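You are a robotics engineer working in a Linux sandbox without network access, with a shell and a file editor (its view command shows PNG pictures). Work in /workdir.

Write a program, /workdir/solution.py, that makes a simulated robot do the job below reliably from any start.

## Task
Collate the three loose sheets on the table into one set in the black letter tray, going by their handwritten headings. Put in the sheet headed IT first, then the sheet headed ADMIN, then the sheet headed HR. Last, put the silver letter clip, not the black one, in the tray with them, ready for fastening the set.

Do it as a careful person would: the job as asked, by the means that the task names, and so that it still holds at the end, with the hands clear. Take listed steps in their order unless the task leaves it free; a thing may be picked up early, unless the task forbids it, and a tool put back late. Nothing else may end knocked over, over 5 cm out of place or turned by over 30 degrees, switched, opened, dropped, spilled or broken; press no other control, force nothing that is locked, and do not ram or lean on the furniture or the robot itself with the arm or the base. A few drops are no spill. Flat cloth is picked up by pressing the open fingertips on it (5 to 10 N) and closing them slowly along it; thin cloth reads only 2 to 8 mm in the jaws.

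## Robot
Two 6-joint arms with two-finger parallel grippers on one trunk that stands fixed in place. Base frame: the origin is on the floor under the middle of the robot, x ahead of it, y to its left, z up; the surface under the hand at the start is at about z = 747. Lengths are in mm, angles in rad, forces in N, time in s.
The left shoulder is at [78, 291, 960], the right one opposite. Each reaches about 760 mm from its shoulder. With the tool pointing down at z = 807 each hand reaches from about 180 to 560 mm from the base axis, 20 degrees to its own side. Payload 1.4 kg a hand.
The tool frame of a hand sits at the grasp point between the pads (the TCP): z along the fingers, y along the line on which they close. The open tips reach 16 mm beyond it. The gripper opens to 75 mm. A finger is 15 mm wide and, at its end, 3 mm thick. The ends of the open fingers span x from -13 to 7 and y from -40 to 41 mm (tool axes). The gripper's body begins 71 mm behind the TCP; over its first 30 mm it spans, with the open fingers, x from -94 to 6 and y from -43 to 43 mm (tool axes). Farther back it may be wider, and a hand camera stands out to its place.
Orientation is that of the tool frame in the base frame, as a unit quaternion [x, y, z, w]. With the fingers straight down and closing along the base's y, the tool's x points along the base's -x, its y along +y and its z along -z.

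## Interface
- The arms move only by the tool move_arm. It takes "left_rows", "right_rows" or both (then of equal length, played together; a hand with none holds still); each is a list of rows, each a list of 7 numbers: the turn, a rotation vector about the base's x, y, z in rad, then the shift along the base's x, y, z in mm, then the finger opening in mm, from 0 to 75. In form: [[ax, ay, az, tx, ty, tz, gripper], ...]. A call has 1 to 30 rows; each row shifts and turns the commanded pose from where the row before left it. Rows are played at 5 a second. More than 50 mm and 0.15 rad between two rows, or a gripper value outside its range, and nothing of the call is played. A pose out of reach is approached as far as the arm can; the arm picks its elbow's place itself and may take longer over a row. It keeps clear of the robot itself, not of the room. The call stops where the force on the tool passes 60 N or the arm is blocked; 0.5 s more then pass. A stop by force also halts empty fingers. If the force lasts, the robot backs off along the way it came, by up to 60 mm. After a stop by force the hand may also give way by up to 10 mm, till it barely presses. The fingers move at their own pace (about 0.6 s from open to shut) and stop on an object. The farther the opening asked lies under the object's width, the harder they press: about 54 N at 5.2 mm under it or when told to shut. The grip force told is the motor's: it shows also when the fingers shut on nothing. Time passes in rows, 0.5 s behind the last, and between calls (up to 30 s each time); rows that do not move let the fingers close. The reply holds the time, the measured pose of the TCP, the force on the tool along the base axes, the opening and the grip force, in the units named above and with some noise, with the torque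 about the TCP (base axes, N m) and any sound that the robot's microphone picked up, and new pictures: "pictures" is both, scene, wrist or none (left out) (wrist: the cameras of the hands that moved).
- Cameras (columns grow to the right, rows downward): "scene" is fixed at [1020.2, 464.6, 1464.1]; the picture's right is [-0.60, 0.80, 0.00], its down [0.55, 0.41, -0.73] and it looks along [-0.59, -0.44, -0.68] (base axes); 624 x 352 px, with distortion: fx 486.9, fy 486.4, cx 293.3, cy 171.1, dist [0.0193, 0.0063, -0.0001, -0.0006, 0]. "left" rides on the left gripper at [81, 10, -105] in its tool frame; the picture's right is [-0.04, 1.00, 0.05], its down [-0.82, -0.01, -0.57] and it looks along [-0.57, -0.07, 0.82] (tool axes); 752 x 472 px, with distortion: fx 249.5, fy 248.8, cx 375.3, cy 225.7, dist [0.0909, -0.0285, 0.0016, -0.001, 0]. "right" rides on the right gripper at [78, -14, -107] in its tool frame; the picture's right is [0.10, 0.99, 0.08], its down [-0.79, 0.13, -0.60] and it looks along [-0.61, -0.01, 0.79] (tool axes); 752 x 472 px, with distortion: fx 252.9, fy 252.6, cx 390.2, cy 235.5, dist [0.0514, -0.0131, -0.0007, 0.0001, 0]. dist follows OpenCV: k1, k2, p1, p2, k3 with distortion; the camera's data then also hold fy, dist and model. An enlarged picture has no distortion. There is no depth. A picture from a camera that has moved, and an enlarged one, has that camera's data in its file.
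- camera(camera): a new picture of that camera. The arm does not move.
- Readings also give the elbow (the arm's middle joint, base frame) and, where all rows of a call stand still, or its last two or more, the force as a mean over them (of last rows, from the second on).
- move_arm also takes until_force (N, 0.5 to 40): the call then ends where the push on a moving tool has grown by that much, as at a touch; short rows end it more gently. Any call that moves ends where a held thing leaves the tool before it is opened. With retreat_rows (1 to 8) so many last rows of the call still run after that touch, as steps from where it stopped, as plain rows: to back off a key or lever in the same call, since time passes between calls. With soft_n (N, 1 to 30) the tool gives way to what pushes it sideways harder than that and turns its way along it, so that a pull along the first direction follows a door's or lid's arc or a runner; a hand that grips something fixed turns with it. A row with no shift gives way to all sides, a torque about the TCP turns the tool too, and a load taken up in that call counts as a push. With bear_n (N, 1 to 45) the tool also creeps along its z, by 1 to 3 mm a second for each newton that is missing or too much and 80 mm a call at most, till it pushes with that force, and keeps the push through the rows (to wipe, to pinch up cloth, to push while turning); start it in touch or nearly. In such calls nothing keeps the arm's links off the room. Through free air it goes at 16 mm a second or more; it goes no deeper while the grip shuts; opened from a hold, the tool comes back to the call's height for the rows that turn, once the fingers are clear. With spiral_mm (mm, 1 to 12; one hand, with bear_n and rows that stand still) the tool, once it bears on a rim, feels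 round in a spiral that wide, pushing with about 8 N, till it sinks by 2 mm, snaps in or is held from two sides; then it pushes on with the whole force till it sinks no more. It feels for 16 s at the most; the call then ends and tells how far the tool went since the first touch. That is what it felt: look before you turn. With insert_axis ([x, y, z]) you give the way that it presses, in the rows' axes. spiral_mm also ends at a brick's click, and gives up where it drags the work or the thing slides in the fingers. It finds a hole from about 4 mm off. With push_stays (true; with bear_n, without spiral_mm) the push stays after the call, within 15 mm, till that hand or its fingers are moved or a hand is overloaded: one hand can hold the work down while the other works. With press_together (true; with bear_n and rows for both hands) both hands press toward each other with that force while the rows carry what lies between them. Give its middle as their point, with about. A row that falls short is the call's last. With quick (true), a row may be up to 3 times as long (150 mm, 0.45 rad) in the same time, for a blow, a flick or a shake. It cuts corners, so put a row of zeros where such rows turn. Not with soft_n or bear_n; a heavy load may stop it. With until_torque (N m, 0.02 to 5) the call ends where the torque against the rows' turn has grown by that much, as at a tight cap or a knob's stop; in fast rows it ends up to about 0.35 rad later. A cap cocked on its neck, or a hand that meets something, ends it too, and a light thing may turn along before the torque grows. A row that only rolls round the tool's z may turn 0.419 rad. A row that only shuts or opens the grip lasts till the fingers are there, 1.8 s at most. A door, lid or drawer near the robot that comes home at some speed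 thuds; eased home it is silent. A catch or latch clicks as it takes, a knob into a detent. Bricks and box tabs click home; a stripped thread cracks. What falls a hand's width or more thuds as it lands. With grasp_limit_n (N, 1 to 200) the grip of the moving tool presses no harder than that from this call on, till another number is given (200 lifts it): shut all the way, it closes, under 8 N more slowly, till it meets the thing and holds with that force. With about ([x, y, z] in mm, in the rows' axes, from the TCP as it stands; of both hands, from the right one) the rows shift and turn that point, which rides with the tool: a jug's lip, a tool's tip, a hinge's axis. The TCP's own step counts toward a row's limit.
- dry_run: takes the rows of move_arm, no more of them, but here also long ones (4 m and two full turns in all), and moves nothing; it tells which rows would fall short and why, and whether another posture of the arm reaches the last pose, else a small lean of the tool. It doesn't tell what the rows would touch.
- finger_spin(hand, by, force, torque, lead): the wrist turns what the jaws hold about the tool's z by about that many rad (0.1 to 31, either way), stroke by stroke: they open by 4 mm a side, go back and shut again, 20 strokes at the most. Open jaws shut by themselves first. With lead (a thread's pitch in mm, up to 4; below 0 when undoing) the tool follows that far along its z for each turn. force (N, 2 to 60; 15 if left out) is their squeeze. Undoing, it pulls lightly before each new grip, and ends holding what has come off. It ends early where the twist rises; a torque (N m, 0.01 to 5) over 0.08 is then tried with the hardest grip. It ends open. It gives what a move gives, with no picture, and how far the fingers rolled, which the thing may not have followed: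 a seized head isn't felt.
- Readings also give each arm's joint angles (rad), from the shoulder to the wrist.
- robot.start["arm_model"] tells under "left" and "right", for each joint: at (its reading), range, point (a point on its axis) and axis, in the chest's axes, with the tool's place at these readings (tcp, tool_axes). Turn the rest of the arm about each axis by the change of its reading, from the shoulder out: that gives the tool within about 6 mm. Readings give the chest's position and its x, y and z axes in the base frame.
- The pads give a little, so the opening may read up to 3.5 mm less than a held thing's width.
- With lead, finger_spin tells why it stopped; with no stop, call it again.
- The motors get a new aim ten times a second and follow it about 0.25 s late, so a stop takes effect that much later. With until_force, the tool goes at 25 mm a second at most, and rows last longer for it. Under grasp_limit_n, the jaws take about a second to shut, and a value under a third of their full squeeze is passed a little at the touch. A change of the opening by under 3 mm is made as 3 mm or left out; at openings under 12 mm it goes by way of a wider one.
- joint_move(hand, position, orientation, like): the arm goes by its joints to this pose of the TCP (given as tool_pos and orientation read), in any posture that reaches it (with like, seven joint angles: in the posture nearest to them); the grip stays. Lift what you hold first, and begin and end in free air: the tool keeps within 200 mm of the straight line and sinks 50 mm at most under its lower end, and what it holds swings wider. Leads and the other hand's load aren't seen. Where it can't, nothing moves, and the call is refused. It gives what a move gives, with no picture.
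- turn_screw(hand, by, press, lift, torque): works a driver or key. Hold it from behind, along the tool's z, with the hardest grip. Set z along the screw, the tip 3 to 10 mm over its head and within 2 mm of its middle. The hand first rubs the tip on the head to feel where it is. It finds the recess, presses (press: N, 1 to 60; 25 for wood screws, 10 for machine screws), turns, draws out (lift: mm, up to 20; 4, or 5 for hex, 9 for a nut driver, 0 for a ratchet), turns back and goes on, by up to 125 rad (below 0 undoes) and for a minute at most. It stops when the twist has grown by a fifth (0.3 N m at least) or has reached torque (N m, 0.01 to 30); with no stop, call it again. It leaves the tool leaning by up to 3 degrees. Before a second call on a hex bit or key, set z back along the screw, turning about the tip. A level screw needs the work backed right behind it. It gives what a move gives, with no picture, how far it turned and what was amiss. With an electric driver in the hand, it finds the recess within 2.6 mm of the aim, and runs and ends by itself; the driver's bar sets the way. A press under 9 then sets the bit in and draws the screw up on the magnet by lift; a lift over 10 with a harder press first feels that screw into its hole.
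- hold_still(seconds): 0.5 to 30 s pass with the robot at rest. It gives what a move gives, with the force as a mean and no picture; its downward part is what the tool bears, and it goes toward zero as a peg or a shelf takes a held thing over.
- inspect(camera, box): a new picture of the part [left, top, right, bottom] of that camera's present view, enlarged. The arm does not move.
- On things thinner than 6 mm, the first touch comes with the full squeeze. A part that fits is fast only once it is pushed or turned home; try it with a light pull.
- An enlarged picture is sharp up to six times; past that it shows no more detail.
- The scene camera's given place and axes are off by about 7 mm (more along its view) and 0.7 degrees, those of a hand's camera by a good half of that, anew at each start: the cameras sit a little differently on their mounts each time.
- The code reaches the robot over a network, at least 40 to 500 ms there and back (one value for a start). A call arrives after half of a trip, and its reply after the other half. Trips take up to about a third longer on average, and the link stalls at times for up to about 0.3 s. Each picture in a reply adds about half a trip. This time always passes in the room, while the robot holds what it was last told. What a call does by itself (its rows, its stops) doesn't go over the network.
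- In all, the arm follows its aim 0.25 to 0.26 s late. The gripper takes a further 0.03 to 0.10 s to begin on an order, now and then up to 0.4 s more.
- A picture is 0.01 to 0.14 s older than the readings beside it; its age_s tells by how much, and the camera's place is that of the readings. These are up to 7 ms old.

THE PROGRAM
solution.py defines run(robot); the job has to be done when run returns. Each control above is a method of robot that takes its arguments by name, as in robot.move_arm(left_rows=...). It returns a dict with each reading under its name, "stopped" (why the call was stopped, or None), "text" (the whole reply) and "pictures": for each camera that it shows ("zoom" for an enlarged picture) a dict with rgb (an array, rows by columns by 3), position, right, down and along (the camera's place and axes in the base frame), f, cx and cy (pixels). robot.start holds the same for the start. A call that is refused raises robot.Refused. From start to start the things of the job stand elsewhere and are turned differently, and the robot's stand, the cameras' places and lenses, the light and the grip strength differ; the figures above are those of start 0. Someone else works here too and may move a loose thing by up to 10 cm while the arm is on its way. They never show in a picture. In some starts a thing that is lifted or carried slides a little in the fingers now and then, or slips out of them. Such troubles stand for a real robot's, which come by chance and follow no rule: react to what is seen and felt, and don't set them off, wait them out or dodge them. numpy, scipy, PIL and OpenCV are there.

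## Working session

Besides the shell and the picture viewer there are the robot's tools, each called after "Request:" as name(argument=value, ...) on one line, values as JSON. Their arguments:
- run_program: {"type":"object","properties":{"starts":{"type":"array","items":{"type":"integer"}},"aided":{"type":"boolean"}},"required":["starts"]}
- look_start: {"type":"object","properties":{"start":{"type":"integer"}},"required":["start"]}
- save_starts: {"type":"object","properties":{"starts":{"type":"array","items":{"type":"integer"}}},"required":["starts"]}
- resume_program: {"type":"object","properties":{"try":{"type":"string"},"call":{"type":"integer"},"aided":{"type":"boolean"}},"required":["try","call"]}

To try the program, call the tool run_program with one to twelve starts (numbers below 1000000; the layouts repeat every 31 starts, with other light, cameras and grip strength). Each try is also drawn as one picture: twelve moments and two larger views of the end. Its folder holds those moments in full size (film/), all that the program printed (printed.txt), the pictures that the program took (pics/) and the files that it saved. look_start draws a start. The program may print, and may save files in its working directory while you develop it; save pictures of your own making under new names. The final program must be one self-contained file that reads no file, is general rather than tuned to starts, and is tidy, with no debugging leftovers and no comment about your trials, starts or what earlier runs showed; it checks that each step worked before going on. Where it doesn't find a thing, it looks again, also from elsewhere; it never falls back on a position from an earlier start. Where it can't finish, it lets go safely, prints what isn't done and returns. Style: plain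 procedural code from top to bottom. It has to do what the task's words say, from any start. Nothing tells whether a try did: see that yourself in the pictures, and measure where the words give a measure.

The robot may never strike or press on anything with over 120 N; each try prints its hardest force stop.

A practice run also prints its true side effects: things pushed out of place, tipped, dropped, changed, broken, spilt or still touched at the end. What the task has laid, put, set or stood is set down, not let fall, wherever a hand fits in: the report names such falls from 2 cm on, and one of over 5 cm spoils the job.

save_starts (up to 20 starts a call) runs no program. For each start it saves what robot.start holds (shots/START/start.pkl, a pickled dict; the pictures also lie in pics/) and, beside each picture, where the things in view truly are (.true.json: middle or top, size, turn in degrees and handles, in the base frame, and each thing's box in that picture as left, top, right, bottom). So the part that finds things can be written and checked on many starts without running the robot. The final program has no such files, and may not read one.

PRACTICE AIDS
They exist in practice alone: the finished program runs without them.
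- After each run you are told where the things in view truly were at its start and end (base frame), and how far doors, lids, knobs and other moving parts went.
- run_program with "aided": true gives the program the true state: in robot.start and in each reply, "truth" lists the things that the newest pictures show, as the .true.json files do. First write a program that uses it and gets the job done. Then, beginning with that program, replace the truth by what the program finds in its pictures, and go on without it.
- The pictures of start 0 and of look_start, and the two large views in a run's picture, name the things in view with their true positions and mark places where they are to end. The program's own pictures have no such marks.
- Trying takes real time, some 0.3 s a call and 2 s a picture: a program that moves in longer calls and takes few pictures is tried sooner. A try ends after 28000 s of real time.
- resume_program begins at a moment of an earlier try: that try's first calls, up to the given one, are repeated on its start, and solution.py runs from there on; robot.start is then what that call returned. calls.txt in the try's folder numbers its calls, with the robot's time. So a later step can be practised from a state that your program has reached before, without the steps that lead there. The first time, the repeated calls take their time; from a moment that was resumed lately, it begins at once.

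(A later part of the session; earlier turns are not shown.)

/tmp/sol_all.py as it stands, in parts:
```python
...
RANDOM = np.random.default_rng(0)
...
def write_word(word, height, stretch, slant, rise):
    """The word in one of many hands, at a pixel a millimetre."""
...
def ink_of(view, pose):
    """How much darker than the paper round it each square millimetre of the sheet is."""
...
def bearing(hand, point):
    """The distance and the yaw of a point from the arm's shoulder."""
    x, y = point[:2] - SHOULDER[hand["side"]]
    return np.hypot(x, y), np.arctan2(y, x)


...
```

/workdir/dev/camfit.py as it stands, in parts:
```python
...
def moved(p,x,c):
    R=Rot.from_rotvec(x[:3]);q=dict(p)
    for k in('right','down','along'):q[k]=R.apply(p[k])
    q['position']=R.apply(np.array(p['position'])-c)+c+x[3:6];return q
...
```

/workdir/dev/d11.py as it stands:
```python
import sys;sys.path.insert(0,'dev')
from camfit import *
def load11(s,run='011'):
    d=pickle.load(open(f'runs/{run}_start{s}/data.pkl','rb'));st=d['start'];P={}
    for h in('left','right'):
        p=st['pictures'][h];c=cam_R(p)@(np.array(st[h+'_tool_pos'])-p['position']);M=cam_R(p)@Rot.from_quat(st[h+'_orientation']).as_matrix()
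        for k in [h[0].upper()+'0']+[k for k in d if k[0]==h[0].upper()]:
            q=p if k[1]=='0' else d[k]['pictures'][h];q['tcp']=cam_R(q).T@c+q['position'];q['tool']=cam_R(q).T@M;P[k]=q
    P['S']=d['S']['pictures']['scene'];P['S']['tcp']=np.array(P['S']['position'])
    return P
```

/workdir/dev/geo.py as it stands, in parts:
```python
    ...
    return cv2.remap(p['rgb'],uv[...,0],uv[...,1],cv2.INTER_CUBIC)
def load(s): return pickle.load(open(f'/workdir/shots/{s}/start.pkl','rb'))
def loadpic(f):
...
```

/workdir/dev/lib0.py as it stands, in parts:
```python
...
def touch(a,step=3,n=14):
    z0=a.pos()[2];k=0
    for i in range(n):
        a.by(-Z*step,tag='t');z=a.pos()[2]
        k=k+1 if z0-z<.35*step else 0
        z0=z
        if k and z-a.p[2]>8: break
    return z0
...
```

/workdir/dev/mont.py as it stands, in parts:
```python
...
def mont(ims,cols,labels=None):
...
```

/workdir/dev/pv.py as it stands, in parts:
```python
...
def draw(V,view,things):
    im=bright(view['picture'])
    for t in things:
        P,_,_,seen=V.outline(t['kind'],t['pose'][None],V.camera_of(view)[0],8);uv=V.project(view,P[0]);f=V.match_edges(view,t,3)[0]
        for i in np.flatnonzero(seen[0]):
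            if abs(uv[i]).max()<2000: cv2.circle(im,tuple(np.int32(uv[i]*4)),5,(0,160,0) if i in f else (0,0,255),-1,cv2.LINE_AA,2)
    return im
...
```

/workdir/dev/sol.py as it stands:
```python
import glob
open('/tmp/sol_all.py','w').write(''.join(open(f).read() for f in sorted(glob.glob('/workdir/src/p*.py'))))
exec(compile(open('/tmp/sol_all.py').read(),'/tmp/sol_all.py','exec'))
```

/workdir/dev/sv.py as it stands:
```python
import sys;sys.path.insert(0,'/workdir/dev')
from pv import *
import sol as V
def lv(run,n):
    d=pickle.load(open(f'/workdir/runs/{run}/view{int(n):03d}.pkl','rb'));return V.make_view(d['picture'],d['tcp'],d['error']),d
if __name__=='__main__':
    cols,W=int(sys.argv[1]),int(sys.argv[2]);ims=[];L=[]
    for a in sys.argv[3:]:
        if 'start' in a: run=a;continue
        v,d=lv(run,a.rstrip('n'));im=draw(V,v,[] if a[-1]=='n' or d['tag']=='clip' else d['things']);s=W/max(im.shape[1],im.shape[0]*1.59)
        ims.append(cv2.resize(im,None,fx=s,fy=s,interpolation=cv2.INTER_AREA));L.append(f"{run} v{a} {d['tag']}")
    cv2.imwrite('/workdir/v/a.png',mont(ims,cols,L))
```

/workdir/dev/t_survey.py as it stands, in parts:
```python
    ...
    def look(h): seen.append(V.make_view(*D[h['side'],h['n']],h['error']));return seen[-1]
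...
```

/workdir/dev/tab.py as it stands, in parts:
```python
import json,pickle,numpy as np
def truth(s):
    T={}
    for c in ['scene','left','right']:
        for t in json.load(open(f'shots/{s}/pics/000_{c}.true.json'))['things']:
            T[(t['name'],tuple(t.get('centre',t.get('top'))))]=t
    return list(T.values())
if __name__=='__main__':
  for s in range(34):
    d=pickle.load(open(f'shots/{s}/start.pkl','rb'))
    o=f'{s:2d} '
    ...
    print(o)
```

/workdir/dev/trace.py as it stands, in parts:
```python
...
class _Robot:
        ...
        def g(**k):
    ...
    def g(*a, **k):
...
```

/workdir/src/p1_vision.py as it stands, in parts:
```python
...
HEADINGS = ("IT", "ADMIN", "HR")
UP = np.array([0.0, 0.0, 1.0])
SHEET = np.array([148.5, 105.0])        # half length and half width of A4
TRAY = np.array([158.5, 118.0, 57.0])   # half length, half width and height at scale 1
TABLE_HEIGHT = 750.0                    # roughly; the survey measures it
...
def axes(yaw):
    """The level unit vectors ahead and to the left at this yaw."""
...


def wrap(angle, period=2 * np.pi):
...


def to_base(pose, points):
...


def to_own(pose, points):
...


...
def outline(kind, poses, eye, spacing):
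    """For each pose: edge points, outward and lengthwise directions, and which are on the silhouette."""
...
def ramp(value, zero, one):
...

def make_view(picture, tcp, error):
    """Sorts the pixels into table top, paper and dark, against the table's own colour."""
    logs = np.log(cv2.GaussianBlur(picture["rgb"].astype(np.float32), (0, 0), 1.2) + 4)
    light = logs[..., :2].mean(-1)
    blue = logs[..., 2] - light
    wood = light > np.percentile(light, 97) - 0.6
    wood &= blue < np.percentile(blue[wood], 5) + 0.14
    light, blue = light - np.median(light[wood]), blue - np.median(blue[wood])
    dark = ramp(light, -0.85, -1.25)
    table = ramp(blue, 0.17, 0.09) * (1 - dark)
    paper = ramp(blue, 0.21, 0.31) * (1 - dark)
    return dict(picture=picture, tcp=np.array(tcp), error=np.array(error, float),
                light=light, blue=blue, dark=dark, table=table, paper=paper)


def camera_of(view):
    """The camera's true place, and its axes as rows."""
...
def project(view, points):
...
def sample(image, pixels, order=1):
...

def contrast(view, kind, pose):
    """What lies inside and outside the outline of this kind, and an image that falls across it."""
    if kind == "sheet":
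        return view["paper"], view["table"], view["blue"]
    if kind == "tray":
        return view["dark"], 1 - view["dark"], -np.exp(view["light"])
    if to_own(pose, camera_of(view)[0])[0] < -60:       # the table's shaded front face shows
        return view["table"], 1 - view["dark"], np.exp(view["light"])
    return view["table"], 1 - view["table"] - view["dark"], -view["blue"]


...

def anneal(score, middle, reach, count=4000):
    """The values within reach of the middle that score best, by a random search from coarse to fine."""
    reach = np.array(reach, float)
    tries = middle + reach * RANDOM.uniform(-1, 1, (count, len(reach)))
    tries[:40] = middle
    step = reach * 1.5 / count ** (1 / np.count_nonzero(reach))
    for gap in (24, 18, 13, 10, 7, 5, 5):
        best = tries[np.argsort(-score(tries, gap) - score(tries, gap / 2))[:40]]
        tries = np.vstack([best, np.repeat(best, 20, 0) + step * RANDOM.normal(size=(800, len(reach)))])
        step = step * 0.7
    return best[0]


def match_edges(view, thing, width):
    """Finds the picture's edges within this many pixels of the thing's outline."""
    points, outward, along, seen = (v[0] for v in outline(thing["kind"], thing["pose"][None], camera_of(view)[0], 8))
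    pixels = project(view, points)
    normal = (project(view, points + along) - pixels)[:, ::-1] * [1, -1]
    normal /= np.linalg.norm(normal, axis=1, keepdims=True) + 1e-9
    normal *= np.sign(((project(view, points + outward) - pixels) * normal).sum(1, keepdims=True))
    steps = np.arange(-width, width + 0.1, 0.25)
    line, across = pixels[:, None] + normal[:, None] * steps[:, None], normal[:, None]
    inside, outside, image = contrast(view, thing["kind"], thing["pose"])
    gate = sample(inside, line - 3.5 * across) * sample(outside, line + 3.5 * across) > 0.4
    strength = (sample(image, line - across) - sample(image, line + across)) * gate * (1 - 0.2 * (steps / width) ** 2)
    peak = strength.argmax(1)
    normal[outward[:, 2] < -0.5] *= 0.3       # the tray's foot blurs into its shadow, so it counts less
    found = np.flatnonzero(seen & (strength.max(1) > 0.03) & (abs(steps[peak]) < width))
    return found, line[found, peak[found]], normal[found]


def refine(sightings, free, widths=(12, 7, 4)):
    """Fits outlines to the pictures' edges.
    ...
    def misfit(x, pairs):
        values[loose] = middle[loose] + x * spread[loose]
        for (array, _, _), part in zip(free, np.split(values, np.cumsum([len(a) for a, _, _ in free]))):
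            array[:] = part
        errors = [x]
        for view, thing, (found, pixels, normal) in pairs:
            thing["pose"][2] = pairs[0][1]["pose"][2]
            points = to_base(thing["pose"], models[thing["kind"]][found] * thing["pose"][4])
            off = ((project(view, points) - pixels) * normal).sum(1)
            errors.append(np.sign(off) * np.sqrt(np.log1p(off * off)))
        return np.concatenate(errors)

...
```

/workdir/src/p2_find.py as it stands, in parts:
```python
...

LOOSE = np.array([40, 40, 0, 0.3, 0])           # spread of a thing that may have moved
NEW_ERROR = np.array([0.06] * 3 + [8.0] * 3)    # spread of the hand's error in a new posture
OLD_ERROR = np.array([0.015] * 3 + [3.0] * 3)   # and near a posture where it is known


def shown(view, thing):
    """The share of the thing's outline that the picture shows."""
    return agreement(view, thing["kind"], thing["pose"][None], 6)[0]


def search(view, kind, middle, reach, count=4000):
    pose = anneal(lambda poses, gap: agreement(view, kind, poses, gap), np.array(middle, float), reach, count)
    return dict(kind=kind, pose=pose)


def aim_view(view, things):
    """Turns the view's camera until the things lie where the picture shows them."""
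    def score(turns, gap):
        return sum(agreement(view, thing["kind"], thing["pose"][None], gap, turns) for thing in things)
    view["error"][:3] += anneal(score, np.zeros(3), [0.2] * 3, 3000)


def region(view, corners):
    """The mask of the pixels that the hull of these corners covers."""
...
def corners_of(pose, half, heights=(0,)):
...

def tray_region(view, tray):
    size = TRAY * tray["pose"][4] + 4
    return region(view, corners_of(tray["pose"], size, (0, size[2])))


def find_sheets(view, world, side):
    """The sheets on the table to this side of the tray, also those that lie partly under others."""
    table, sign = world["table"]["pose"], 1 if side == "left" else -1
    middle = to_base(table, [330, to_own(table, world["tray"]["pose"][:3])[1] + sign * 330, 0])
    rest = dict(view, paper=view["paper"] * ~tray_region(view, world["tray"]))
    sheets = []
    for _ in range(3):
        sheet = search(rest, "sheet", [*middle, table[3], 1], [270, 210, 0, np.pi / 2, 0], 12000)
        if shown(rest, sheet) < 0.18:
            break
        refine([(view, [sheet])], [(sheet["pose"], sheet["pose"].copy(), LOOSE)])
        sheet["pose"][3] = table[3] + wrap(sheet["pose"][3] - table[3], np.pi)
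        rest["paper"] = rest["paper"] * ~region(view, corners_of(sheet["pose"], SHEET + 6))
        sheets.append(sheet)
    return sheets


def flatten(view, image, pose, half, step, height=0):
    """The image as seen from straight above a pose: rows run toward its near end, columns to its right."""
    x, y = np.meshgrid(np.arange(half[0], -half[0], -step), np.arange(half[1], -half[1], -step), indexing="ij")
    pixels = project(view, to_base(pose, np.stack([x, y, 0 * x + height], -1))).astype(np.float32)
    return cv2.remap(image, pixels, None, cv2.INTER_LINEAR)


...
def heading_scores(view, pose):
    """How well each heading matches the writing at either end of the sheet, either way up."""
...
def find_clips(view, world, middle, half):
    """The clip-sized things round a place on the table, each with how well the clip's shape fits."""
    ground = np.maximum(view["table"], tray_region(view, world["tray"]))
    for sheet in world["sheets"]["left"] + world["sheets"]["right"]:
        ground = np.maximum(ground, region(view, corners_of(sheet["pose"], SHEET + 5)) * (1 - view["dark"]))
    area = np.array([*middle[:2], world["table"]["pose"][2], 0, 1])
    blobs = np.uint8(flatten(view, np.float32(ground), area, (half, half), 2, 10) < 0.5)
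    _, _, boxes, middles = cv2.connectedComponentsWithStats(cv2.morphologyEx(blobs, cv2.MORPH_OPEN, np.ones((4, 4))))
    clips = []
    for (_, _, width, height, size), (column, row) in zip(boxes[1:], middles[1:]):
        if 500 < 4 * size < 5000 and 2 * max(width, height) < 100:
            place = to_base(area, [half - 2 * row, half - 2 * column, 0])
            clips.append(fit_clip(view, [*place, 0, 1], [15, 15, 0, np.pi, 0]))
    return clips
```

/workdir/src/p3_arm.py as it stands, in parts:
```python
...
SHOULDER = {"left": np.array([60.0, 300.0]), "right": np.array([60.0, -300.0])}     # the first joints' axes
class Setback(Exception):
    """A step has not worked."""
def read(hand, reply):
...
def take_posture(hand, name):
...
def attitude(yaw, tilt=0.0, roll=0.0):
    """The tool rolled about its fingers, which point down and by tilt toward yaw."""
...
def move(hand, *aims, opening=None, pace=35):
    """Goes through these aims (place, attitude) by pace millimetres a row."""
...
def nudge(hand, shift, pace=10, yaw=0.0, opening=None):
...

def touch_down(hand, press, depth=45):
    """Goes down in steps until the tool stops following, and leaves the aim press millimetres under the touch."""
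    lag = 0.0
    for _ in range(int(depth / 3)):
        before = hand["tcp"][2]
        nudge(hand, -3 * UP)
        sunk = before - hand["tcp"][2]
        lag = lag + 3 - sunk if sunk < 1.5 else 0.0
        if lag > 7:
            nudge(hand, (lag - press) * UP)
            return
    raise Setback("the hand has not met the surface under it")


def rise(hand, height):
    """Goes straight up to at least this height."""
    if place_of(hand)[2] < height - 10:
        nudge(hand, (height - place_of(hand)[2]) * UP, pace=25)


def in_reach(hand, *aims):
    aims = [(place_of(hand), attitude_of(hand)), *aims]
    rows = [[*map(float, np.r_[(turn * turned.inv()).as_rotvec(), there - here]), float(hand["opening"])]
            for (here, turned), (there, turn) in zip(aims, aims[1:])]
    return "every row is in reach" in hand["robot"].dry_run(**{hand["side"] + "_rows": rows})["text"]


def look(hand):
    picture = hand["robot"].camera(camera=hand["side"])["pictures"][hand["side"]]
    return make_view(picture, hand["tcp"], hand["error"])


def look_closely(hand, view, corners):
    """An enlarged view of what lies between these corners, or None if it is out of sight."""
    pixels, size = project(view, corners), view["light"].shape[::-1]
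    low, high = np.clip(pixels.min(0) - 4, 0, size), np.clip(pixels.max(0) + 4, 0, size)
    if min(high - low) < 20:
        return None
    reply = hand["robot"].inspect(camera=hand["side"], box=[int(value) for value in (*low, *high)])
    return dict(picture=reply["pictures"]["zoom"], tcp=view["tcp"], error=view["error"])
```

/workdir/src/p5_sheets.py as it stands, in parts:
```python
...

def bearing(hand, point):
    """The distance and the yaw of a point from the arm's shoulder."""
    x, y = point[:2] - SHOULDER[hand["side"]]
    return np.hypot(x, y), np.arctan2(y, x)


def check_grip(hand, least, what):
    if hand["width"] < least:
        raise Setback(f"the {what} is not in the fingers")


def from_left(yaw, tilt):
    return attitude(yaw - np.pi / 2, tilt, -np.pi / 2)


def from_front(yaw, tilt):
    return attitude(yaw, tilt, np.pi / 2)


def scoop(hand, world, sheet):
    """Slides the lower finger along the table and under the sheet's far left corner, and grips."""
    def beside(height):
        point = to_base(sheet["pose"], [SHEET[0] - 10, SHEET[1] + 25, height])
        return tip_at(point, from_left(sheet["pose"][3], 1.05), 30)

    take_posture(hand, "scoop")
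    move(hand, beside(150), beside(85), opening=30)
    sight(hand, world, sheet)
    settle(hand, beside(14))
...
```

View /workdir/v/a.png

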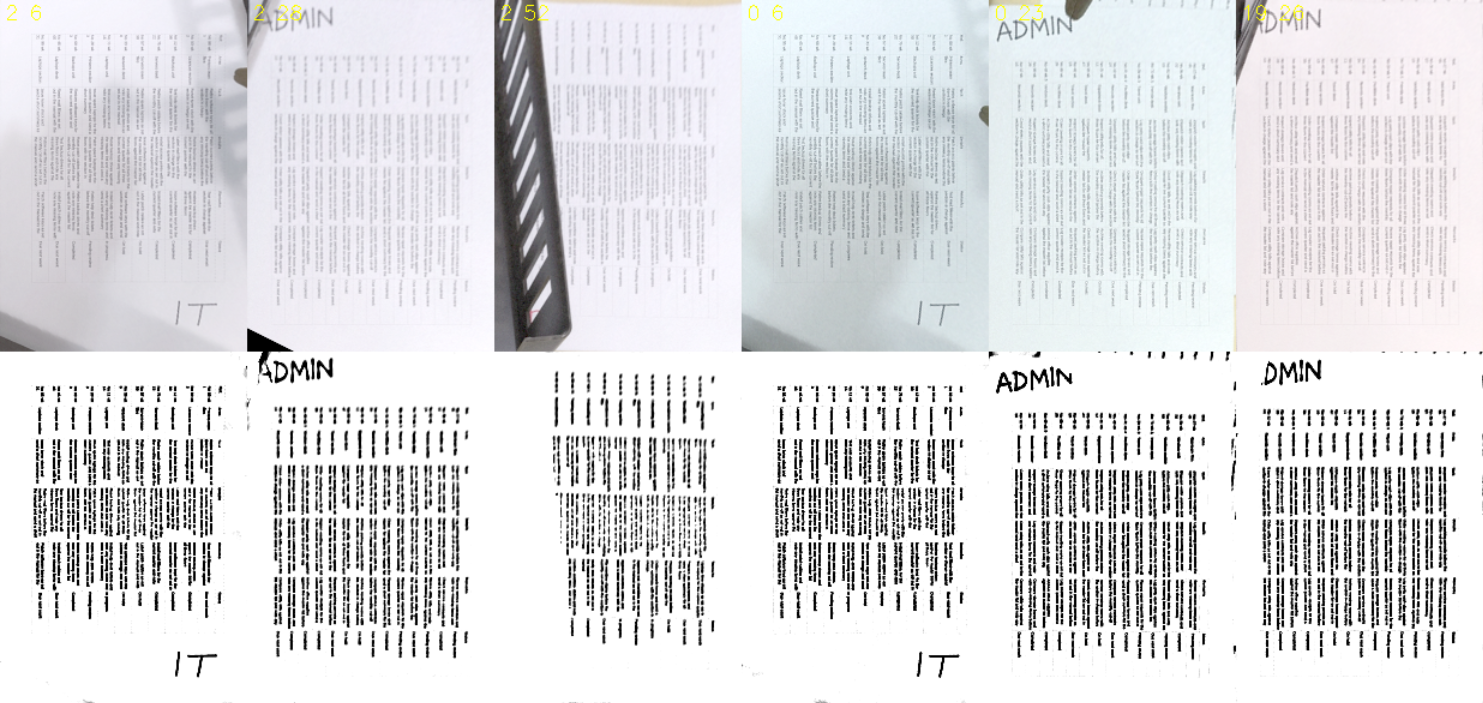

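```bash
cd /workdir; mkdir -p bak; cp -r src bak/src_013; python - <<'E'
import re
p='src/p1_vision.py';s=open(p).read()
a=s.index('def contrast(');b=s.index('def anneal(')
s=s[:a]+'''def edge_votes(view, kind, inner, outer):
    """How much each pair of pixels looks like the inside and the outside of a thing of this kind."""
    def at(name, pixels):
        return sample(view[name], pixels, 0)

    if kind == "tray":
        return at("dark", inner) * at("bright", outer) - 0.5 * at("table", inner)
    drop = ramp(at("light", inner) - at("light", outer), 0.15, 0.35)        # as from the table to the floor
    if kind == "table":
        return at("table", inner) * at("bright", outer) * np.maximum(drop, 1 - at("table", outer))
    return at("paper", inner) * np.maximum(at("table", outer), drop * at("dim", outer)) - 0.5 * at("table", inner)


def agreement(view, kind, poses, gap, turns=None):
    """How much of the outline the picture shows at each pose, also with the camera turned further."""
    points, outward, _, seen = outline(kind, poses, camera_of(view)[0], 30)
    inner, outer = points - gap * outward, points + gap * outward
    if turns is not None:
        pivot, turns = view["tcp"] + view["error"][3:], Rotation.from_rotvec(turns).as_matrix()
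        inner, outer = (inner - pivot) @ turns + pivot, (outer - pivot) @ turns + pivot
    votes = edge_votes(view, kind, project(view, inner), project(view, outer))
    return (votes * seen).sum(-1) / np.maximum(seen.sum(-1), 1)


'''+s[b:]
s=s.replace('''    return dict(picture=picture, tcp=np.array(tcp), error=np.array(error, float),
                light=light, blue=blue, dark=dark, table=table, paper=paper)''','''    return dict(picture=picture, tcp=np.array(tcp), error=np.array(error, float), light=light, blue=blue,
                dark=dark, bright=1 - dark, dim=ramp(light, -0.15, -0.3) * (1 - dark), table=table, paper=paper)''')
s=s.replace('''    inside, outside, image = contrast(view, thing["kind"], thing["pose"])
    gate = sample(inside, line - 3.5 * across) * sample(outside, line + 3.5 * across) > 0.4
''','''    image = falling_image(view, thing)
    gate = edge_votes(view, thing["kind"], line - 3.5 * across, line + 3.5 * across) > 0.4
''')
s=s.replace('''def match_edges(''','''def falling_image(view, thing):
    """An image whose values fall from the thing's inside to its outside."""
    if thing["kind"] == "sheet":
        return view["blue"] + 0.3 * view["light"]
    if thing["kind"] == "tray":
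        return -np.exp(view["light"])
    face_shows = to_own(thing["pose"], camera_of(view)[0])[0] < -60
    return np.exp(view["light"]) if face_shows else -view["blue"]


def match_edges(''')
s=s.replace("errors.append(np.sign(off) * np.sqrt(np.log1p(off * off)))","errors.append(0.5 * np.sign(off) * np.sqrt(np.log1p(off * off)))")
open(p,'w').write(s)

p='src/p2_find.py';s=open(p).read()
a=s.index('LOOSE =');b=s.index('def aim_view(')
s=s[:a]+'''LOOSE = np.array([40, 40, 0, 0.3, 0])               # spread of a thing that may have moved
HAND_ERROR = np.array([0.06] * 3 + [7.0] * 3)       # spread of a hand's error
SCENE_ERROR = np.array([0.012] * 3 + [8.0] * 3)     # and of the scene camera's


def shown(views, thing):
    """The share of the thing's outline that the best of the views shows."""
    return max(agreement(view, thing["kind"], thing["pose"][None], 6)[0] for view in views)


def search(views, kind, middle, reach, count=4000):
    def score(poses, gap):
        return sum(agreement(view, kind, poses, gap) for view in views)
    return dict(kind=kind, pose=anneal(score, np.array(middle, float), reach, count))


def loosened(things):
    return [(thing["pose"], thing["pose"].copy(), LOOSE) for thing in things]


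'''+s[b:]
a=s.index('def tray_region(');b=s.index('def flatten(')
s=s[:a]+'''def region_of(view, thing):
    size = TRAY * thing["pose"][4] + 4 if thing["kind"] == "tray" else np.r_[SHEET + 6, 0]
    return region(view, corners_of(thing["pose"], size, (0, size[2])))


def without(view, things):
    """The view with no paper where these things are."""
    paper = view["paper"]
    for thing in things:
        paper = paper * ~region_of(view, thing)
    return dict(view, paper=paper)


def find_sheets(views, world, side):
    """The sheets on the table to this side of the tray, also those that lie partly under others."""
    table, sign = world["table"]["pose"], 1 if side == "left" else -1
    middle = to_base(table, [300, to_own(table, world["tray"]["pose"][:3])[1] + sign * 330, 0])
    sheets = []
    for _ in HEADINGS:
        rest = [without(view, [world["tray"], *sheets]) for view in views]
        sheet = search(rest, "sheet", [*middle, table[3], 1], [280, 210, 0, np.pi / 2, 0], 12000)
        if shown(rest, sheet) < 0.2:
            break
        refine([(view, [sheet]) for view in views], loosened([sheet]))
        sheet["pose"][3] = table[3] + wrap(sheet["pose"][3] - table[3], np.pi)
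        sheets.append(sheet)
    return sheets


'''+s[b:]
s=s.replace('tray_region(view, world["tray"])','region_of(view, world["tray"])').replace('region(view, corners_of(sheet["pose"], SHEET + 5))','region_of(view, sheet)')
open(p,'w').write(s)

p='src/p3_arm.py';s=open(p).read()
a=s.index('def touch_down(');b=s.index('def rise(')
s=s[:a]+'''def bearing(hand, point):
    """The distance and the yaw of a point from the arm's shoulder."""
    x, y = point[:2] - SHOULDER[hand["side"]]
    return np.hypot(x, y), np.arctan2(y, x)


def press(hand, depth):
    """Moves the aim under a touch. The soft arm gives way upward and outward, so the aim also comes inward."""
    distance, yaw = bearing(hand, hand["tcp"])
    nudge(hand, -depth * (UP + 0.6 * ramp(distance, 300, 550) * axes(yaw)[0]), pace=5)


def touch_down(hand, depth):
    """Goes down in steps until the tool stops following, and leaves the aim this deep under the touch."""
    lag, limit = 0.0, 20.0      # until the tool is under way, its joints may merely stick
    for _ in range(25):
        before = hand["tcp"][2]
        nudge(hand, -3 * UP)
        sunk = before - hand["tcp"][2]
        lag, limit = (lag + 3 - sunk, limit) if sunk < 1.5 else (0.0, 7.0)
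        if lag > limit:
            nudge(hand, (7 - min(depth, 7)) * UP)
            press(hand, max(depth, 7) - 7)
            return
    raise Setback("the hand has not met the surface under it")


'''+s[b:]
a=s.index('def in_reach(')
s=s[:a]+'''def look(hand):
    picture = hand["robot"].camera(camera=hand["side"])["pictures"][hand["side"]]
    return dict(make_view(picture, hand["tcp"], hand["error"]), camera=hand["side"])


def look_across(robot, error):
    picture = robot.camera(camera="scene")["pictures"]["scene"]
    return dict(make_view(picture, picture["position"], error), camera="scene")


def look_closely(robot, view, corners):
    """An enlarged view of what lies between these corners, or None if it is out of sight."""
    pixels, size = project(view, corners), view["light"].shape[::-1]
    low, high = np.clip(pixels.min(0) - 4, 0, size), np.clip(pixels.max(0) + 4, 0, size)
    if min(high - low) < 20:
        return None
    reply = robot.inspect(camera=view["camera"], box=[int(value) for value in (*low, *high)])
    return dict(picture=reply["pictures"]["zoom"], tcp=view["tcp"], error=view["error"])
'''
open(p,'w').write(s)
E
cat > src/p4_job.py <<'E'


# ---------------------------------------------------------------- looking round
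# The world is a dict with the tray, the table's front edge, the sheets on either side of the tray and the
# scene camera's error. That camera tells what has moved; a hand's camera then tells the hand's error.

LOOKOUTS = {    # x, y, z, yaw and tilt of the tool
    "left": [(390, 350, 1000, -1.5, 0.0), (300, 180, 1020, 0.6, 0.15), (330, 380, 1020, 0.3, 0.2)],
    "right": [(370, -370, 1030, 1.4, 0.1), (500, -270, 1020, 1.4, 0.35), (380, -250, 1020, 0.1, 0.2)],
}


def landmarks(world):
    return [world["tray"], world["table"], *world["sheets"]["left"], *world["sheets"]["right"]]


def go_to_lookout(hand, number):
    *place, yaw, tilt = LOOKOUTS[hand["side"]][number]
    rise(hand, TABLE_HEIGHT + 180)
    take_posture(hand, "lookout")
    move(hand, (np.array(place, float), attitude(yaw, tilt)), opening=0)


def adjust(views, world):
    """Fits the views' errors and the things' poses together, with the table's height and the tray's size."""
    tray, *others = landmarks(world)
    free = [(view["error"], np.zeros(6), SCENE_ERROR if view["camera"] == "scene" else HAND_ERROR) for view in views]
    free.append((tray["pose"], np.r_[tray["pose"][:2], TABLE_HEIGHT, tray["pose"][3:]], LOOSE + [0, 0, 8, 0, 0.1]))
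    refine([(view, landmarks(world)) for view in views], free + loosened(others), (12, 8, 5, 4))


def read_world(scene, *others):
    """The world as these views show it, or None if they do not show the tray and the table's edge."""
    tray = search([scene], "tray", [500, 50, TABLE_HEIGHT, 0, 1.08], [200, 280, 0, np.pi / 2, 0.14], 20000)
    front = [*to_base(tray["pose"], [-300, 0, 0]), tray["pose"][3], 1]
    table = search([scene], "table", front, [100, 100, 0, 0.4, 0])
    world = dict(tray=tray, table=table, scene_error=scene["error"])
    world["sheets"] = {side: find_sheets([scene], world, side) for side in SHOULDER}
    adjust([scene], world)
    for view in others:
        aim_view(view, landmarks(world))
    views = [scene, *others]
    adjust(views, world)
    world["sheets"] = {side: find_sheets(views, world, side) for side in SHOULDER}
    adjust(views, world)
    return world if shown(views, tray) > 0.4 and shown(views, table) > 0.25 else None


def survey(robot, hands):
    for number in range(3):
        for hand in hands.values():
            go_to_lookout(hand, number)
        world = read_world(look_across(robot, np.zeros(6)), *map(look, hands.values()))
        if world:
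            return world
    raise Setback("the letter tray is not to be seen")


def follow(view, world, thing):
    """Finds the thing anew if the view shows that it has moved."""
    views = [without(view, [other for other in landmarks(world) if other is not thing and other["kind"] != "table"])]
    found = search(views, thing["kind"], thing["pose"], [130, 130, 0, 0.6, 0], 8000)
    refine([(views[0], [found])], loosened([found]), (7, 4))
    if shown(views, found) > max(shown(views, thing) + 0.08, 0.3):
        thing["pose"][:] = found["pose"]


def watch(robot, world, *sheets):
    """Takes a picture with the scene camera, and follows the tray and these sheets in it."""
    scene = look_across(robot, world["scene_error"])
    for thing in (world["tray"], *sheets):
        follow(scene, world, thing)
    return scene


def fit_hand(hand, world, views, sheets):
    """Fits the hand's error and the poses of these sheets to the scene camera's view and the hand's."""
    scene, view = views
    free = [(view["error"], np.zeros(6), HAND_ERROR), *loosened(sheets)]
    refine([(view, landmarks(world)), (scene, sheets)], free, (16, 10, 6, 4))
    hand["error"][:] = view["error"]


def sight(hand, world, *sheets):
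    """Looks with the scene camera and the hand's, and brings the hand's error and these sheets up to date."""
    views = [watch(hand["robot"], world, *sheets), look(hand)]
    aim_view(views[1], landmarks(world))
    fit_hand(hand, world, views, sheets)
    if any(shown(views, sheet) < 0.15 for sheet in sheets):
        raise Setback("the sheet is no longer where it was seen")
    return views


def look_over(hand, world, number):
    """Finds the sheets on the hand's side anew, from this lookout."""
    go_to_lookout(hand, number)
    scene = watch(hand["robot"], world)
    world["sheets"][hand["side"]] = find_sheets([scene], world, hand["side"])
    views = [scene, look(hand)]
    aim_view(views[1], landmarks(world))
    fit_hand(hand, world, views, world["sheets"][hand["side"]])
    world["sheets"][hand["side"]] = find_sheets(views, world, hand["side"])
    fit_hand(hand, world, views, world["sheets"][hand["side"]])
    return views


def read_heading(robot, views, pose):
    """The heading that these views show best on a sheet at this pose, and its score."""
    closer = [look_closely(robot, view, corners_of(pose, SHEET)) for view in views]
    scores = [item for view in closer if view for item in heading_scores(view, pose).items()]
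    return max([(None, LEGIBLE), *scores], key=lambda item: item[1])


def find_headed(hands, world, heading):
    """The sheet with this heading, and the hand on its side of the tray."""
    sides = sorted(hands, key=lambda side: not world["sheets"][side])
    for number, side in itertools.product(range(3), sides):
        hand = hands[side]
        views = look_over(hand, world, number)
        readings = [(*read_heading(hand["robot"], views, sheet["pose"]), sheet) for sheet in world["sheets"][side]]
        readings = [(score, sheet) for word, score, sheet in readings if word == heading]
        if readings:
            return hand, max(readings, key=lambda reading: reading[0])[1]
    raise Setback(f"no sheet headed {heading} is to be seen")
E
cat dev/t_survey.py | head -40; ls runs/012_start32 runs/012_start32/pics | tr '\n' ' '
```

```text
import sys;sys.path.insert(0,'dev')
from pv import *
import sol as V
from multiprocessing import Pool
def rel(a,b): return np.r_[V.to_own(a,b[:3])[:2],np.degrees(V.wrap(b[3]-a[3],np.pi))]
def one(s):
    D=pickle.load(open(f'runs/012_start{s}/data.pkl','rb'));tray,S,table,clip=world(s);t=time.time();seen=[]
    def go(h,n): h['n']=(n+(2 if h['side']=='right' else 0))%3
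    def look(h): seen.append(V.make_view(*D[h['side'],h['n']],h['error']));return seen[-1]
    V.go_to_lookout=go;V.look=look;H={h:dict(side=h,error=np.zeros(6)) for h in('left','right')}
    TH=[];ad=V.__dict__.setdefault('ad0',V.adjust)
    def adj(v,th): TH[:]=th;ad(v,th)
    V.adjust=adj
    try: w=V.survey(H)
    except V.Setback as e: return f'{s} {e} '+str([t['pose'] for t in TH]),[draw(V,v,TH) for v in seen[1:]]
    T=w['tray']['pose']
    o=f"{s} n{len(seen)} {time.time()-t:.0f}s tray{rel(tray['pose'],T)} z{T[2]-tray['pose'][2]:.0f} s{100*(T[4]-tray['pose'][4]):.1f} edge{rel(w['table']['pose'],T)[::2]} sh%.2f %.2f %.2f"%(V.shown(seen[1],w['tray']),V.shown(seen[-1],w['tray']),V.shown(seen[-1],w['table']))
    go(H['right'],1);v=V.sight(H['right'],w);w['sheets']['right']=V.find_sheets(v,w,'right')
    for h in H:
        for q in w['sheets'][h]:
            e=[rel(T,q['pose'])-rel(tray['pose'],k['pose']) for k in S];i=np.argmin([np.linalg.norm(x) for x in e]);o+=f' {i}{np.round(e[i]).astype(int)}{V.shown(v,q):.2f}'
    return o,[draw(V,v,V.landmarks(w)) for v in seen[1::2]]
if __name__=='__main__':
    J=[s for s in(map(int,sys.argv[1:]) if sys.argv[1:] else (32,33,41,47,52,55,75,81))]
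    R=Pool(2).map(one,J)
    for o,_ in R:print(o)
    cv2.imwrite('v/a.png',mont([cv2.resize(i,None,fx=.6,fy=.6,interpolation=cv2.INTER_AREA) for _,I in R for i in I[:2]],4,[j for j in J for _ in'ab']))
runs/012_start32: calls.txt data.pkl film film.png pics printed.txt solution.py  runs/012_start32/pics: 000_left.json 000_left.png 000_right.json 000_right.png 000_scene.json 000_scene.png 004_left.json 004_left.png 005_right.json 005_right.png 009_left.json 009_left.png 010_right.json 010_right.png 013_left.json 013_left.png 014_right.json 014_right.png 
```

```bash
cd /workdir; cat > dev/t_survey.py <<'E'
import sys;sys.path.insert(0,'dev')
from pv import *
import sol as V
from multiprocessing import Pool
def rel(a,b): return np.r_[V.to_own(a,b[:3])[:2],np.degrees(V.wrap(b[3]-a[3],np.pi))]
I=lambda a:str(np.round(a).astype(int).tolist()).replace(' ','')
def report(s,w,views):
    tray,S,table,clip=world(s);T=w['tray']['pose']
    o=f"{s} T{I(rel(tray['pose'],T))} z{T[2]-tray['pose'][2]:.0f} s{100*(T[4]-tray['pose'][4]):.0f} E{I(rel(w['table']['pose'],T)[::2])} %.2f %.2f"%(V.shown(views,w['tray']),V.shown(views,w['table']))
    for h in w['sheets']:
        for q in w['sheets'][h]:
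            e=[rel(T,q['pose'])-rel(tray['pose'],k['pose']) for k in S];i=np.argmin([np.linalg.norm(x) for x in e]);o+=f' {i}{I(e[i])}{V.shown(views,q):.2f}'
    return o
def one(s):
    d=pickle.load(open(f'shots/{s}/start.pkl','rb'));p=d['pictures']['scene']
    views=[dict(V.make_view(p,p['position'],np.zeros(6)),camera='scene')]
    w=V.read_world(*views)
    return report(s,w,views) if w else f'{s} none'
if __name__=='__main__':
    t=time.time()
    for o in Pool(2).map(one,list(map(int,sys.argv[1:])) or range(40)):print(o)
    print(time.time()-t)
E
OMP_NUM_THREADS=1 python dev/t_survey.py
```

```text
0 T[1,-1,0] z-1 s-1 E[278,0] 1.00 0.90 0[-1,-2,1]0.89 2[0,2,0]0.53 1[1,2,0]0.55
1 T[-16,-4,0] z3 s-3 E[273,0] 0.72 0.67 0[8,-6,0]0.71 1[7,-1,0]0.56 2[7,-1,0]0.24
2 T[10,4,0] z-3 s-0 E[277,0] 0.94 0.83 0[1,0,0]0.53 2[-2,2,0]0.50 1[-2,3,0]0.48
3 T[6,6,0] z-3 s-1 E[279,1] 1.00 0.75 0[0,-2,0]0.90 2[-4,1,0]0.55 1[-4,1,0]0.40
4 T[-2,11,-1] z-6 s-5 E[270,0] 0.75 0.83 0[6,-8,1]0.64 1[8,-5,0]0.61 2[8,-5,1]0.26
5 T[-3,2,0] z-2 s-1 E[277,0] 0.78 0.99 0[3,-2,0]0.74 2[-1,1,0]0.56 1[0,1,0]0.48
6 T[-2,4,0] z-0 s-1 E[278,0] 1.00 0.98 0[2,-1,0]0.82 2[-3,0,0]0.59 1[-3,1,-1]0.49
7 T[10,7,0] z-2 s-1 E[276,0] 0.70 0.76 0[1,-2,1]0.52 1[2,0,0]0.53 2[1,1,0]0.24
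8 T[7,-6,-1] z-3 s-0 E[276,0] 0.66 0.83 0[-1,-2,1]0.64 2[0,4,1]0.47 1[0,4,1]0.55
9 T[20,-2,0] z-2 s-1 E[277,0] 0.98 0.76 0[-1,0,1]0.49 1[-1,-1,0]0.48 2[-2,-1,1]0.25
10 T[13,4,0] z1 s-1 E[278,0] 0.79 0.83 0[1,0,1]0.72 1[-3,1,0]0.55 2[-4,0,0]0.24
11 T[9,7,0] z3 s3 E[283,0] 0.41 0.73 0[-9,-9,0]0.65 2[-6,-3,0]0.58 1[-5,-2,1]0.35
12 T[-3,-2,1] z-0 s-0 E[279,0] 0.91 0.78 0[1,2,1]0.44 1[-2,0,0]0.50 2[-3,-1,0]0.40
13 T[7,-11,0] z-2 s-1 E[275,0] 1.00 0.83 0[-1,-3,1]0.78 2[0,2,0]0.53 1[1,1,0]0.56
14 T[-6,11,1] z2 s3 E[282,1] 1.00 0.51 0[5,12,-1]0.37 1[-6,-3,-1]0.47 2[50,-33,-91]0.26
15 T[-8,-2,1] z7 s-4 E[271,0] 0.74 0.75 0[9,-5,-1]0.43 1[5,-2,0]0.51 2[4,-2,0]0.23
16 T[-13,-7,-1] z6 s-0 E[278,0] 0.96 0.27 0[-2,-2,1]0.53 2[2,3,1]0.54 1[3,2,1]0.44
17 T[-8,0,0] z-1 s-2 E[274,0] 0.96 0.77 0[6,-3,0]0.62 1[4,0,0]0.59 2[3,0,0]0.24
18 T[2,-2,0] z11 s-3 E[274,0] 0.96 0.83 0[5,-5,0]0.80 1[5,-1,0]0.59 2[5,-1,0]0.27
19 T[13,11,0] z-2 s-1 E[278,0] 0.98 0.94 0[1,-1,0]0.84 2[-4,1,0]0.61 1[-2,2,-1]0.42
20 T[-20,-5,0] z5 s-3 E[276,0] 0.79 0.63 0[7,-6,1]0.33 1[5,0,0]0.54 2[5,0,0]0.22
21 T[-5,-5,1] z-6 s-1 E[278,0] 0.97 0.85 0[2,-1,0]0.56 2[-3,1,0]0.56 1[-2,2,0]0.49
22 T[-6,-4,0] z-2 s-7 E[266,0] 0.64 0.93 0[10,7,0]0.80 2[9,11,0]0.59 1[10,12,0]0.37
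23 T[-1,5,0] z4 s0 E[282,0] 0.94 0.78 0[3,0,0]0.57 1[-4,-1,0]0.52
24 T[-6,3,0] z-4 s-3 E[274,1] 0.88 0.78 0[3,-5,1]0.55 1[0,-3,0]0.59 2[0,-3,0]0.37
25 T[8,0,0] z4 s-0 E[278,0] 0.70 0.70 0[-2,0,1]0.72 1[1,2,0]0.51 2[0,2,0]0.24
26 T[7,-12,0] z-1 s-0 E[278,0] 0.76 0.67 0[1,0,1]0.56 1[1,1,0]0.56 2[1,1,0]0.21
27 T[13,-8,0] z0 s-1 E[277,0] 0.83 0.99 0[-2,-2,1]0.64 2[0,1,0]0.56 1[0,1,0]0.51
28 T[-2,-5,0] z5 s-1 E[278,0] 0.76 0.66 0[1,-2,1]0.49 1[1,2,0]0.50 2[1,3,0]0.29
29 T[4,-23,1] z7 s-0 E[281,0] 0.99 0.75 0[2,-2,0]0.42 2[-3,2,0]0.53 1[-3,2,-1]0.50
30 T[-7,3,-1] z3 s-4 E[273,0] 0.78 0.76 0[6,-7,0]0.50 1[7,-1,0]0.51
31 T[-7,-6,0] z-2 s-1 E[276,0] 0.93 1.00 0[0,-3,0]0.92 2[-1,2,0]0.56 1[0,2,0]0.54
32 T[4,-6,1] z1 s-1 E[278,0] 0.85 0.80 0[1,-2,0]0.74 1[0,2,0]0.58 2[-1,2,0]0.24
33 T[9,-11,0] z3 s-1 E[279,0] 0.88 0.69 0[4,-1,0]0.51 1[1,0,0]0.52 2[1,0,0]0.24
34 T[10,-1,0] z-2 s-1 E[275,1] 1.00 0.96 0[1,-1,0]0.86 2[-3,0,0]0.56 1[-2,1,0]0.55
35 T[10,-3,0] z-4 s-1 E[277,1] 1.00 0.76 0[-2,-3,1]0.67 2[-1,1,1]0.57 1[-1,1,0]0.55
36 T[8,-1,1] z-3 s-0 E[279,0] 0.92 0.68 0[3,2,1]0.53 1[-4,-1,0]0.56
37 T[-16,2,1] z1 s-6 E[268,0] 0.70 0.73 0[14,-10,0]0.64 1[9,-7,0]0.58 2[9,-8,0]0.23
38 T[2,1,-1] z-1 s-1 E[276,0] 0.77 0.93 0[-1,-1,1]0.72 1[2,2,0]0.49 2[2,2,0]0.24
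39 T[7,-6,0] z2 s0 E[278,0] 0.61 0.96 0[-2,-4,0]0.89 2[1,1,1]0.61 1[2,1,1]0.37
153.33586287498474
```

```bash
cd /workdir; cat > /tmp/a.py <<'E'
import sys;sys.path.insert(0,'dev')
from pv import *
import sol as V
ims=[];J=(37,22,4,11)
for s in J:
    d=pickle.load(open(f'shots/{s}/start.pkl','rb'));p=d['pictures']['scene']
    v=dict(V.make_view(p,p['position'],np.zeros(6)),camera='scene');w=V.read_world(v)
    x,y=np.int32(V.project(v,w['tray']['pose'][:3]));c=lambda a:cv2.resize(cv2.getRectSubPix(a,(200,170),(int(x),int(y)-10)),None,fx=1.7,fy=1.7,interpolation=cv2.INTER_CUBIC)
    ims.append(np.vstack([c(draw(V,v,[w['tray']])),c(np.uint8(255*np.stack([v['paper'],v['table'],v['dark']*.5],-1)))]))
cv2.imwrite('v/a.png',mont(ims,4,[str(s) for s in J]))
E
OMP_NUM_THREADS=1 python /tmp/a.py && echo ok
```

```text
ok
```

View /workdir/v/a.png

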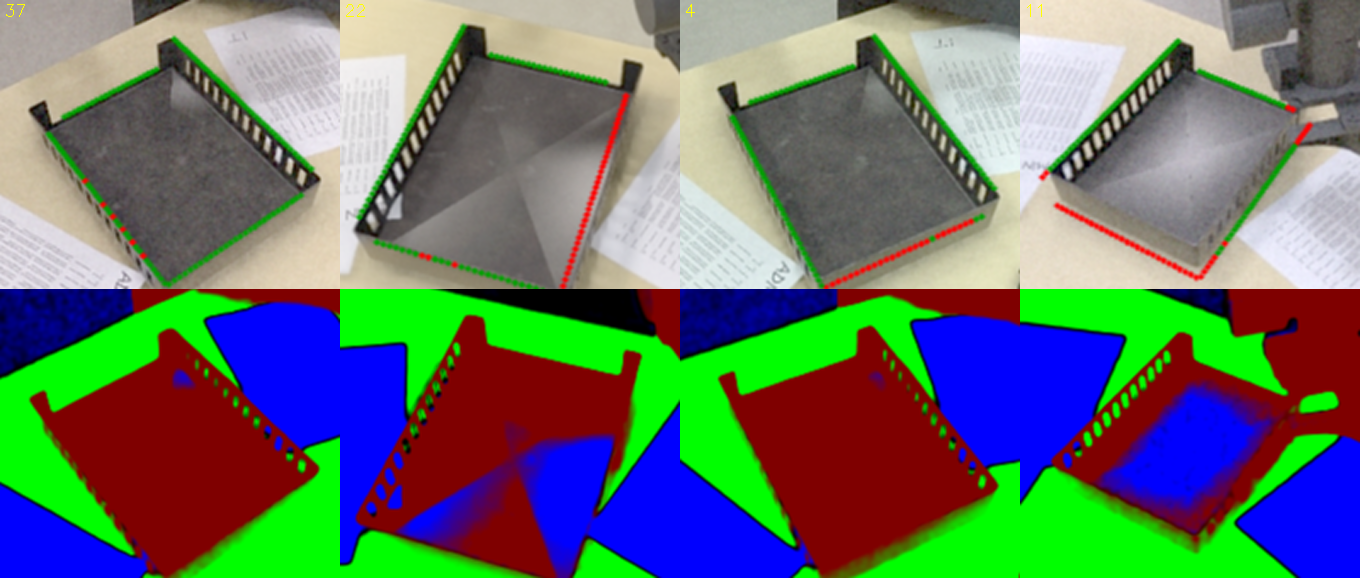

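```bash
cd /workdir; python - <<'E'
p='src/p1_vision.py';s=open(p).read()
s=s.replace('''    if kind == "tray":
        return at("dark", inner) * at("bright", outer) - 0.5 * at("table", inner)
    drop = ramp(at("light", inner) - at("light", outer), 0.15, 0.35)        # as from the table to the floor
''','''    inside, outside = at("light", inner), at("light", outer)
    if kind == "tray":      # its glossy walls mirror the table, so they are only somewhat darker
        black = ramp(inside, -0.3, -0.55)
        return black * ramp(outside - inside, 0.2, 0.45) * at("bright", outer) - 0.5 * (1 - black) * at("table", inner)
    drop = ramp(inside - outside, 0.15, 0.35)       # as from the table to the floor
''')
open(p,'w').write(s)
E
OMP_NUM_THREADS=1 python dev/t_survey.py | cut -d' ' -f1-6 | paste - - -
```

```text
0 T[1,-1,0] z-1 s-1 E[278,0] 1.00	1 T[0,-9,0] z-0 s-0 E[279,0] 0.84	2 T[10,4,0] z-3 s-0 E[278,0] 0.98
3 T[7,6,0] z-3 s-1 E[279,1] 1.00	4 T[9,5,-1] z-7 s-0 E[279,0] 0.88	5 T[2,3,0] z-4 s-1 E[277,0] 0.96
6 T[-2,4,0] z-0 s-1 E[278,0] 1.00	7 T[15,6,0] z-2 s1 E[279,0] 0.88	8 T[7,-6,-1] z-3 s-1 E[276,0] 0.98
9 T[20,-2,0] z-2 s-1 E[277,1] 0.98	10 T[14,4,0] z0 s-1 E[279,0] 0.99	11 T[2,6,0] z4 s2 E[280,0] 0.86
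12 T[-3,-2,1] z0 s-0 E[280,0] 0.96	13 T[7,-11,0] z-2 s-1 E[276,0] 1.00	14 T[-6,11,1] z2 s3 E[282,1] 1.00
15 T[-8,-2,1] z7 s-4 E[271,0] 0.65	16 none	17 T[-8,0,0] z-1 s-2 E[274,0] 0.97
18 T[2,-2,0] z11 s-3 E[274,0] 0.97	19 T[13,10,0] z-2 s-1 E[278,0] 1.00	20 T[-20,-5,0] z5 s-3 E[276,0] 0.86
21 T[-5,-5,1] z-6 s-1 E[278,0] 0.97	22 T[11,12,0] z-2 s4 E[283,0] 0.67	23 T[-1,3,0] z5 s0 E[282,0] 0.97
24 T[-6,-2,0] z-2 s-0 E[278,1] 0.92	25 T[7,-3,0] z4 s1 E[279,0] 0.87	26 T[11,-12,0] z-2 s1 E[280,0] 0.90
27 T[15,-8,0] z-0 s-1 E[278,0] 0.99	28 T[0,-5,-1] z5 s-0 E[279,0] 0.93	29 T[4,-23,1] z7 s-0 E[282,0] 1.00
30 T[-7,3,-1] z2 s-4 E[273,0] 0.71	31 T[-7,-6,0] z-2 s-1 E[276,0] 1.00	32 T[7,-6,1] z0 s-1 E[277,0] 0.96
33 T[9,-11,0] z3 s-1 E[279,0] 0.94	34 T[10,-1,0] z-2 s-1 E[275,1] 1.00	35 T[10,-3,0] z-4 s-1 E[277,1] 1.00
36 T[8,-1,1] z-3 s-0 E[278,0] 0.98	37 T[-1,-7,0] z-0 s0 E[279,0] 0.85	38 T[7,2,-1] z-3 s-1 E[277,0] 0.93
39 T[9,-5,0] z2 s0 E[279,0] 0.86	188.85767531394958	
```

```bash
cd /workdir; python - <<'E'
p='src/p4_job.py';s=open(p).read()
a=s.index('def read_world(');b=s.index('def survey(')
s=s[:a]+'''def read_world(views):
    """The world as these views show it, or None if they do not show the tray and the table's edge."""
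    tray = search(views[:1], "tray", [500, 50, TABLE_HEIGHT, 0, 1.08], [200, 280, 0, np.pi / 2, 0.14], 20000)
    world = dict(tray=tray, scene_error=views[0]["error"])
    for used in (views[:1], views):
        for view in used[1:]:
            aim_view(view, landmarks(world))
            adjust([views[0], view], world)
        front = [*to_base(tray["pose"], [-300, 0, 0]), tray["pose"][3], 1]
        world["table"] = search(used, "table", front, [100, 100, 0, 0.4, 0])
        world["sheets"] = {side: find_sheets(used, world, side) for side in SHOULDER}
        adjust(used, world)
    return world if shown(views, tray) > 0.45 and shown(views, world["table"]) > 0.25 else None


'''+s[b:]
s=s.replace("read_world(look_across(robot, np.zeros(6)), *map(look, hands.values()))","read_world([look_across(robot, np.zeros(6)), *map(look, hands.values())])")
open(p,'w').write(s)
E
sed -i 's/read_world(\*views)/read_world(views)/' dev/t_survey.py
cat > dev/t_head.py <<'E'
import sys;sys.path.insert(0,'dev')
from sv import *
import glob,itertools
def sc(view,pose,sg):
    D=lambda a:np.gradient(cv2.GaussianBlur(a,(0,0),sg))
    ink=cv2.GaussianBlur(np.pad(V.ink_of(view,pose),12),(0,0),1.5)
    ends=[[g+V.RANDOM.normal(0,.004,g.shape).astype(np.float32) for g in D(e.copy())] for e in (ink[:68],ink[-68:],ink[:68][::-1,::-1],ink[-68:][::-1,::-1])]
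    H=list(itertools.product((18,21,24,28),(0.75,0.85,0.97,1.1,1.25),(0,0.25),(-0.12,0,0.12)))
    return [max(np.minimum(*[cv2.matchTemplate(a,b,cv2.TM_CCOEFF_NORMED) for a,b in zip(e,w)]).max() for w in (D(V.write_word(word,*h)) for h in H) for e in ends) for word in V.HEADINGS]
for r,N in [('013_start2',(6,27,28,33,34,52)),('013_start0',(6,23,24)),('013_start19',(26,27))]:
  for n in N:
    v,d=lv(r,n);pose=d['things'][0]['pose'];t=time.time()
    print(r,n,*[np.int32(100*np.array(sc(v,pose,s))) for s in (.5,1.5)],round(time.time()-t,1))
E
OMP_NUM_THREADS=1 python dev/t_head.py
```

```text
013_start2 6 [81 35 44] [86 45 52] 2.3
013_start2 27 [50 35 42] [67 43 53] 2.3
013_start2 28 [44 46 49] [50 54 63] 2.2
013_start2 33 [51 35 43] [66 43 53] 2.2
013_start2 34 [47 53 47] [52 56 60] 2.3
013_start2 52 [44 32 35] [51 41 50] 2.6
013_start0 6 [85 36 43] [89 45 52] 1.9
013_start0 23 [46 57 51] [55 65 58] 1.8
013_start0 24 [53 31 41] [65 39 49] 1.8
013_start19 26 [47 46 46] [53 48 57] 1.8
013_start19 27 [50 33 42] [64 41 55] 1.8
```

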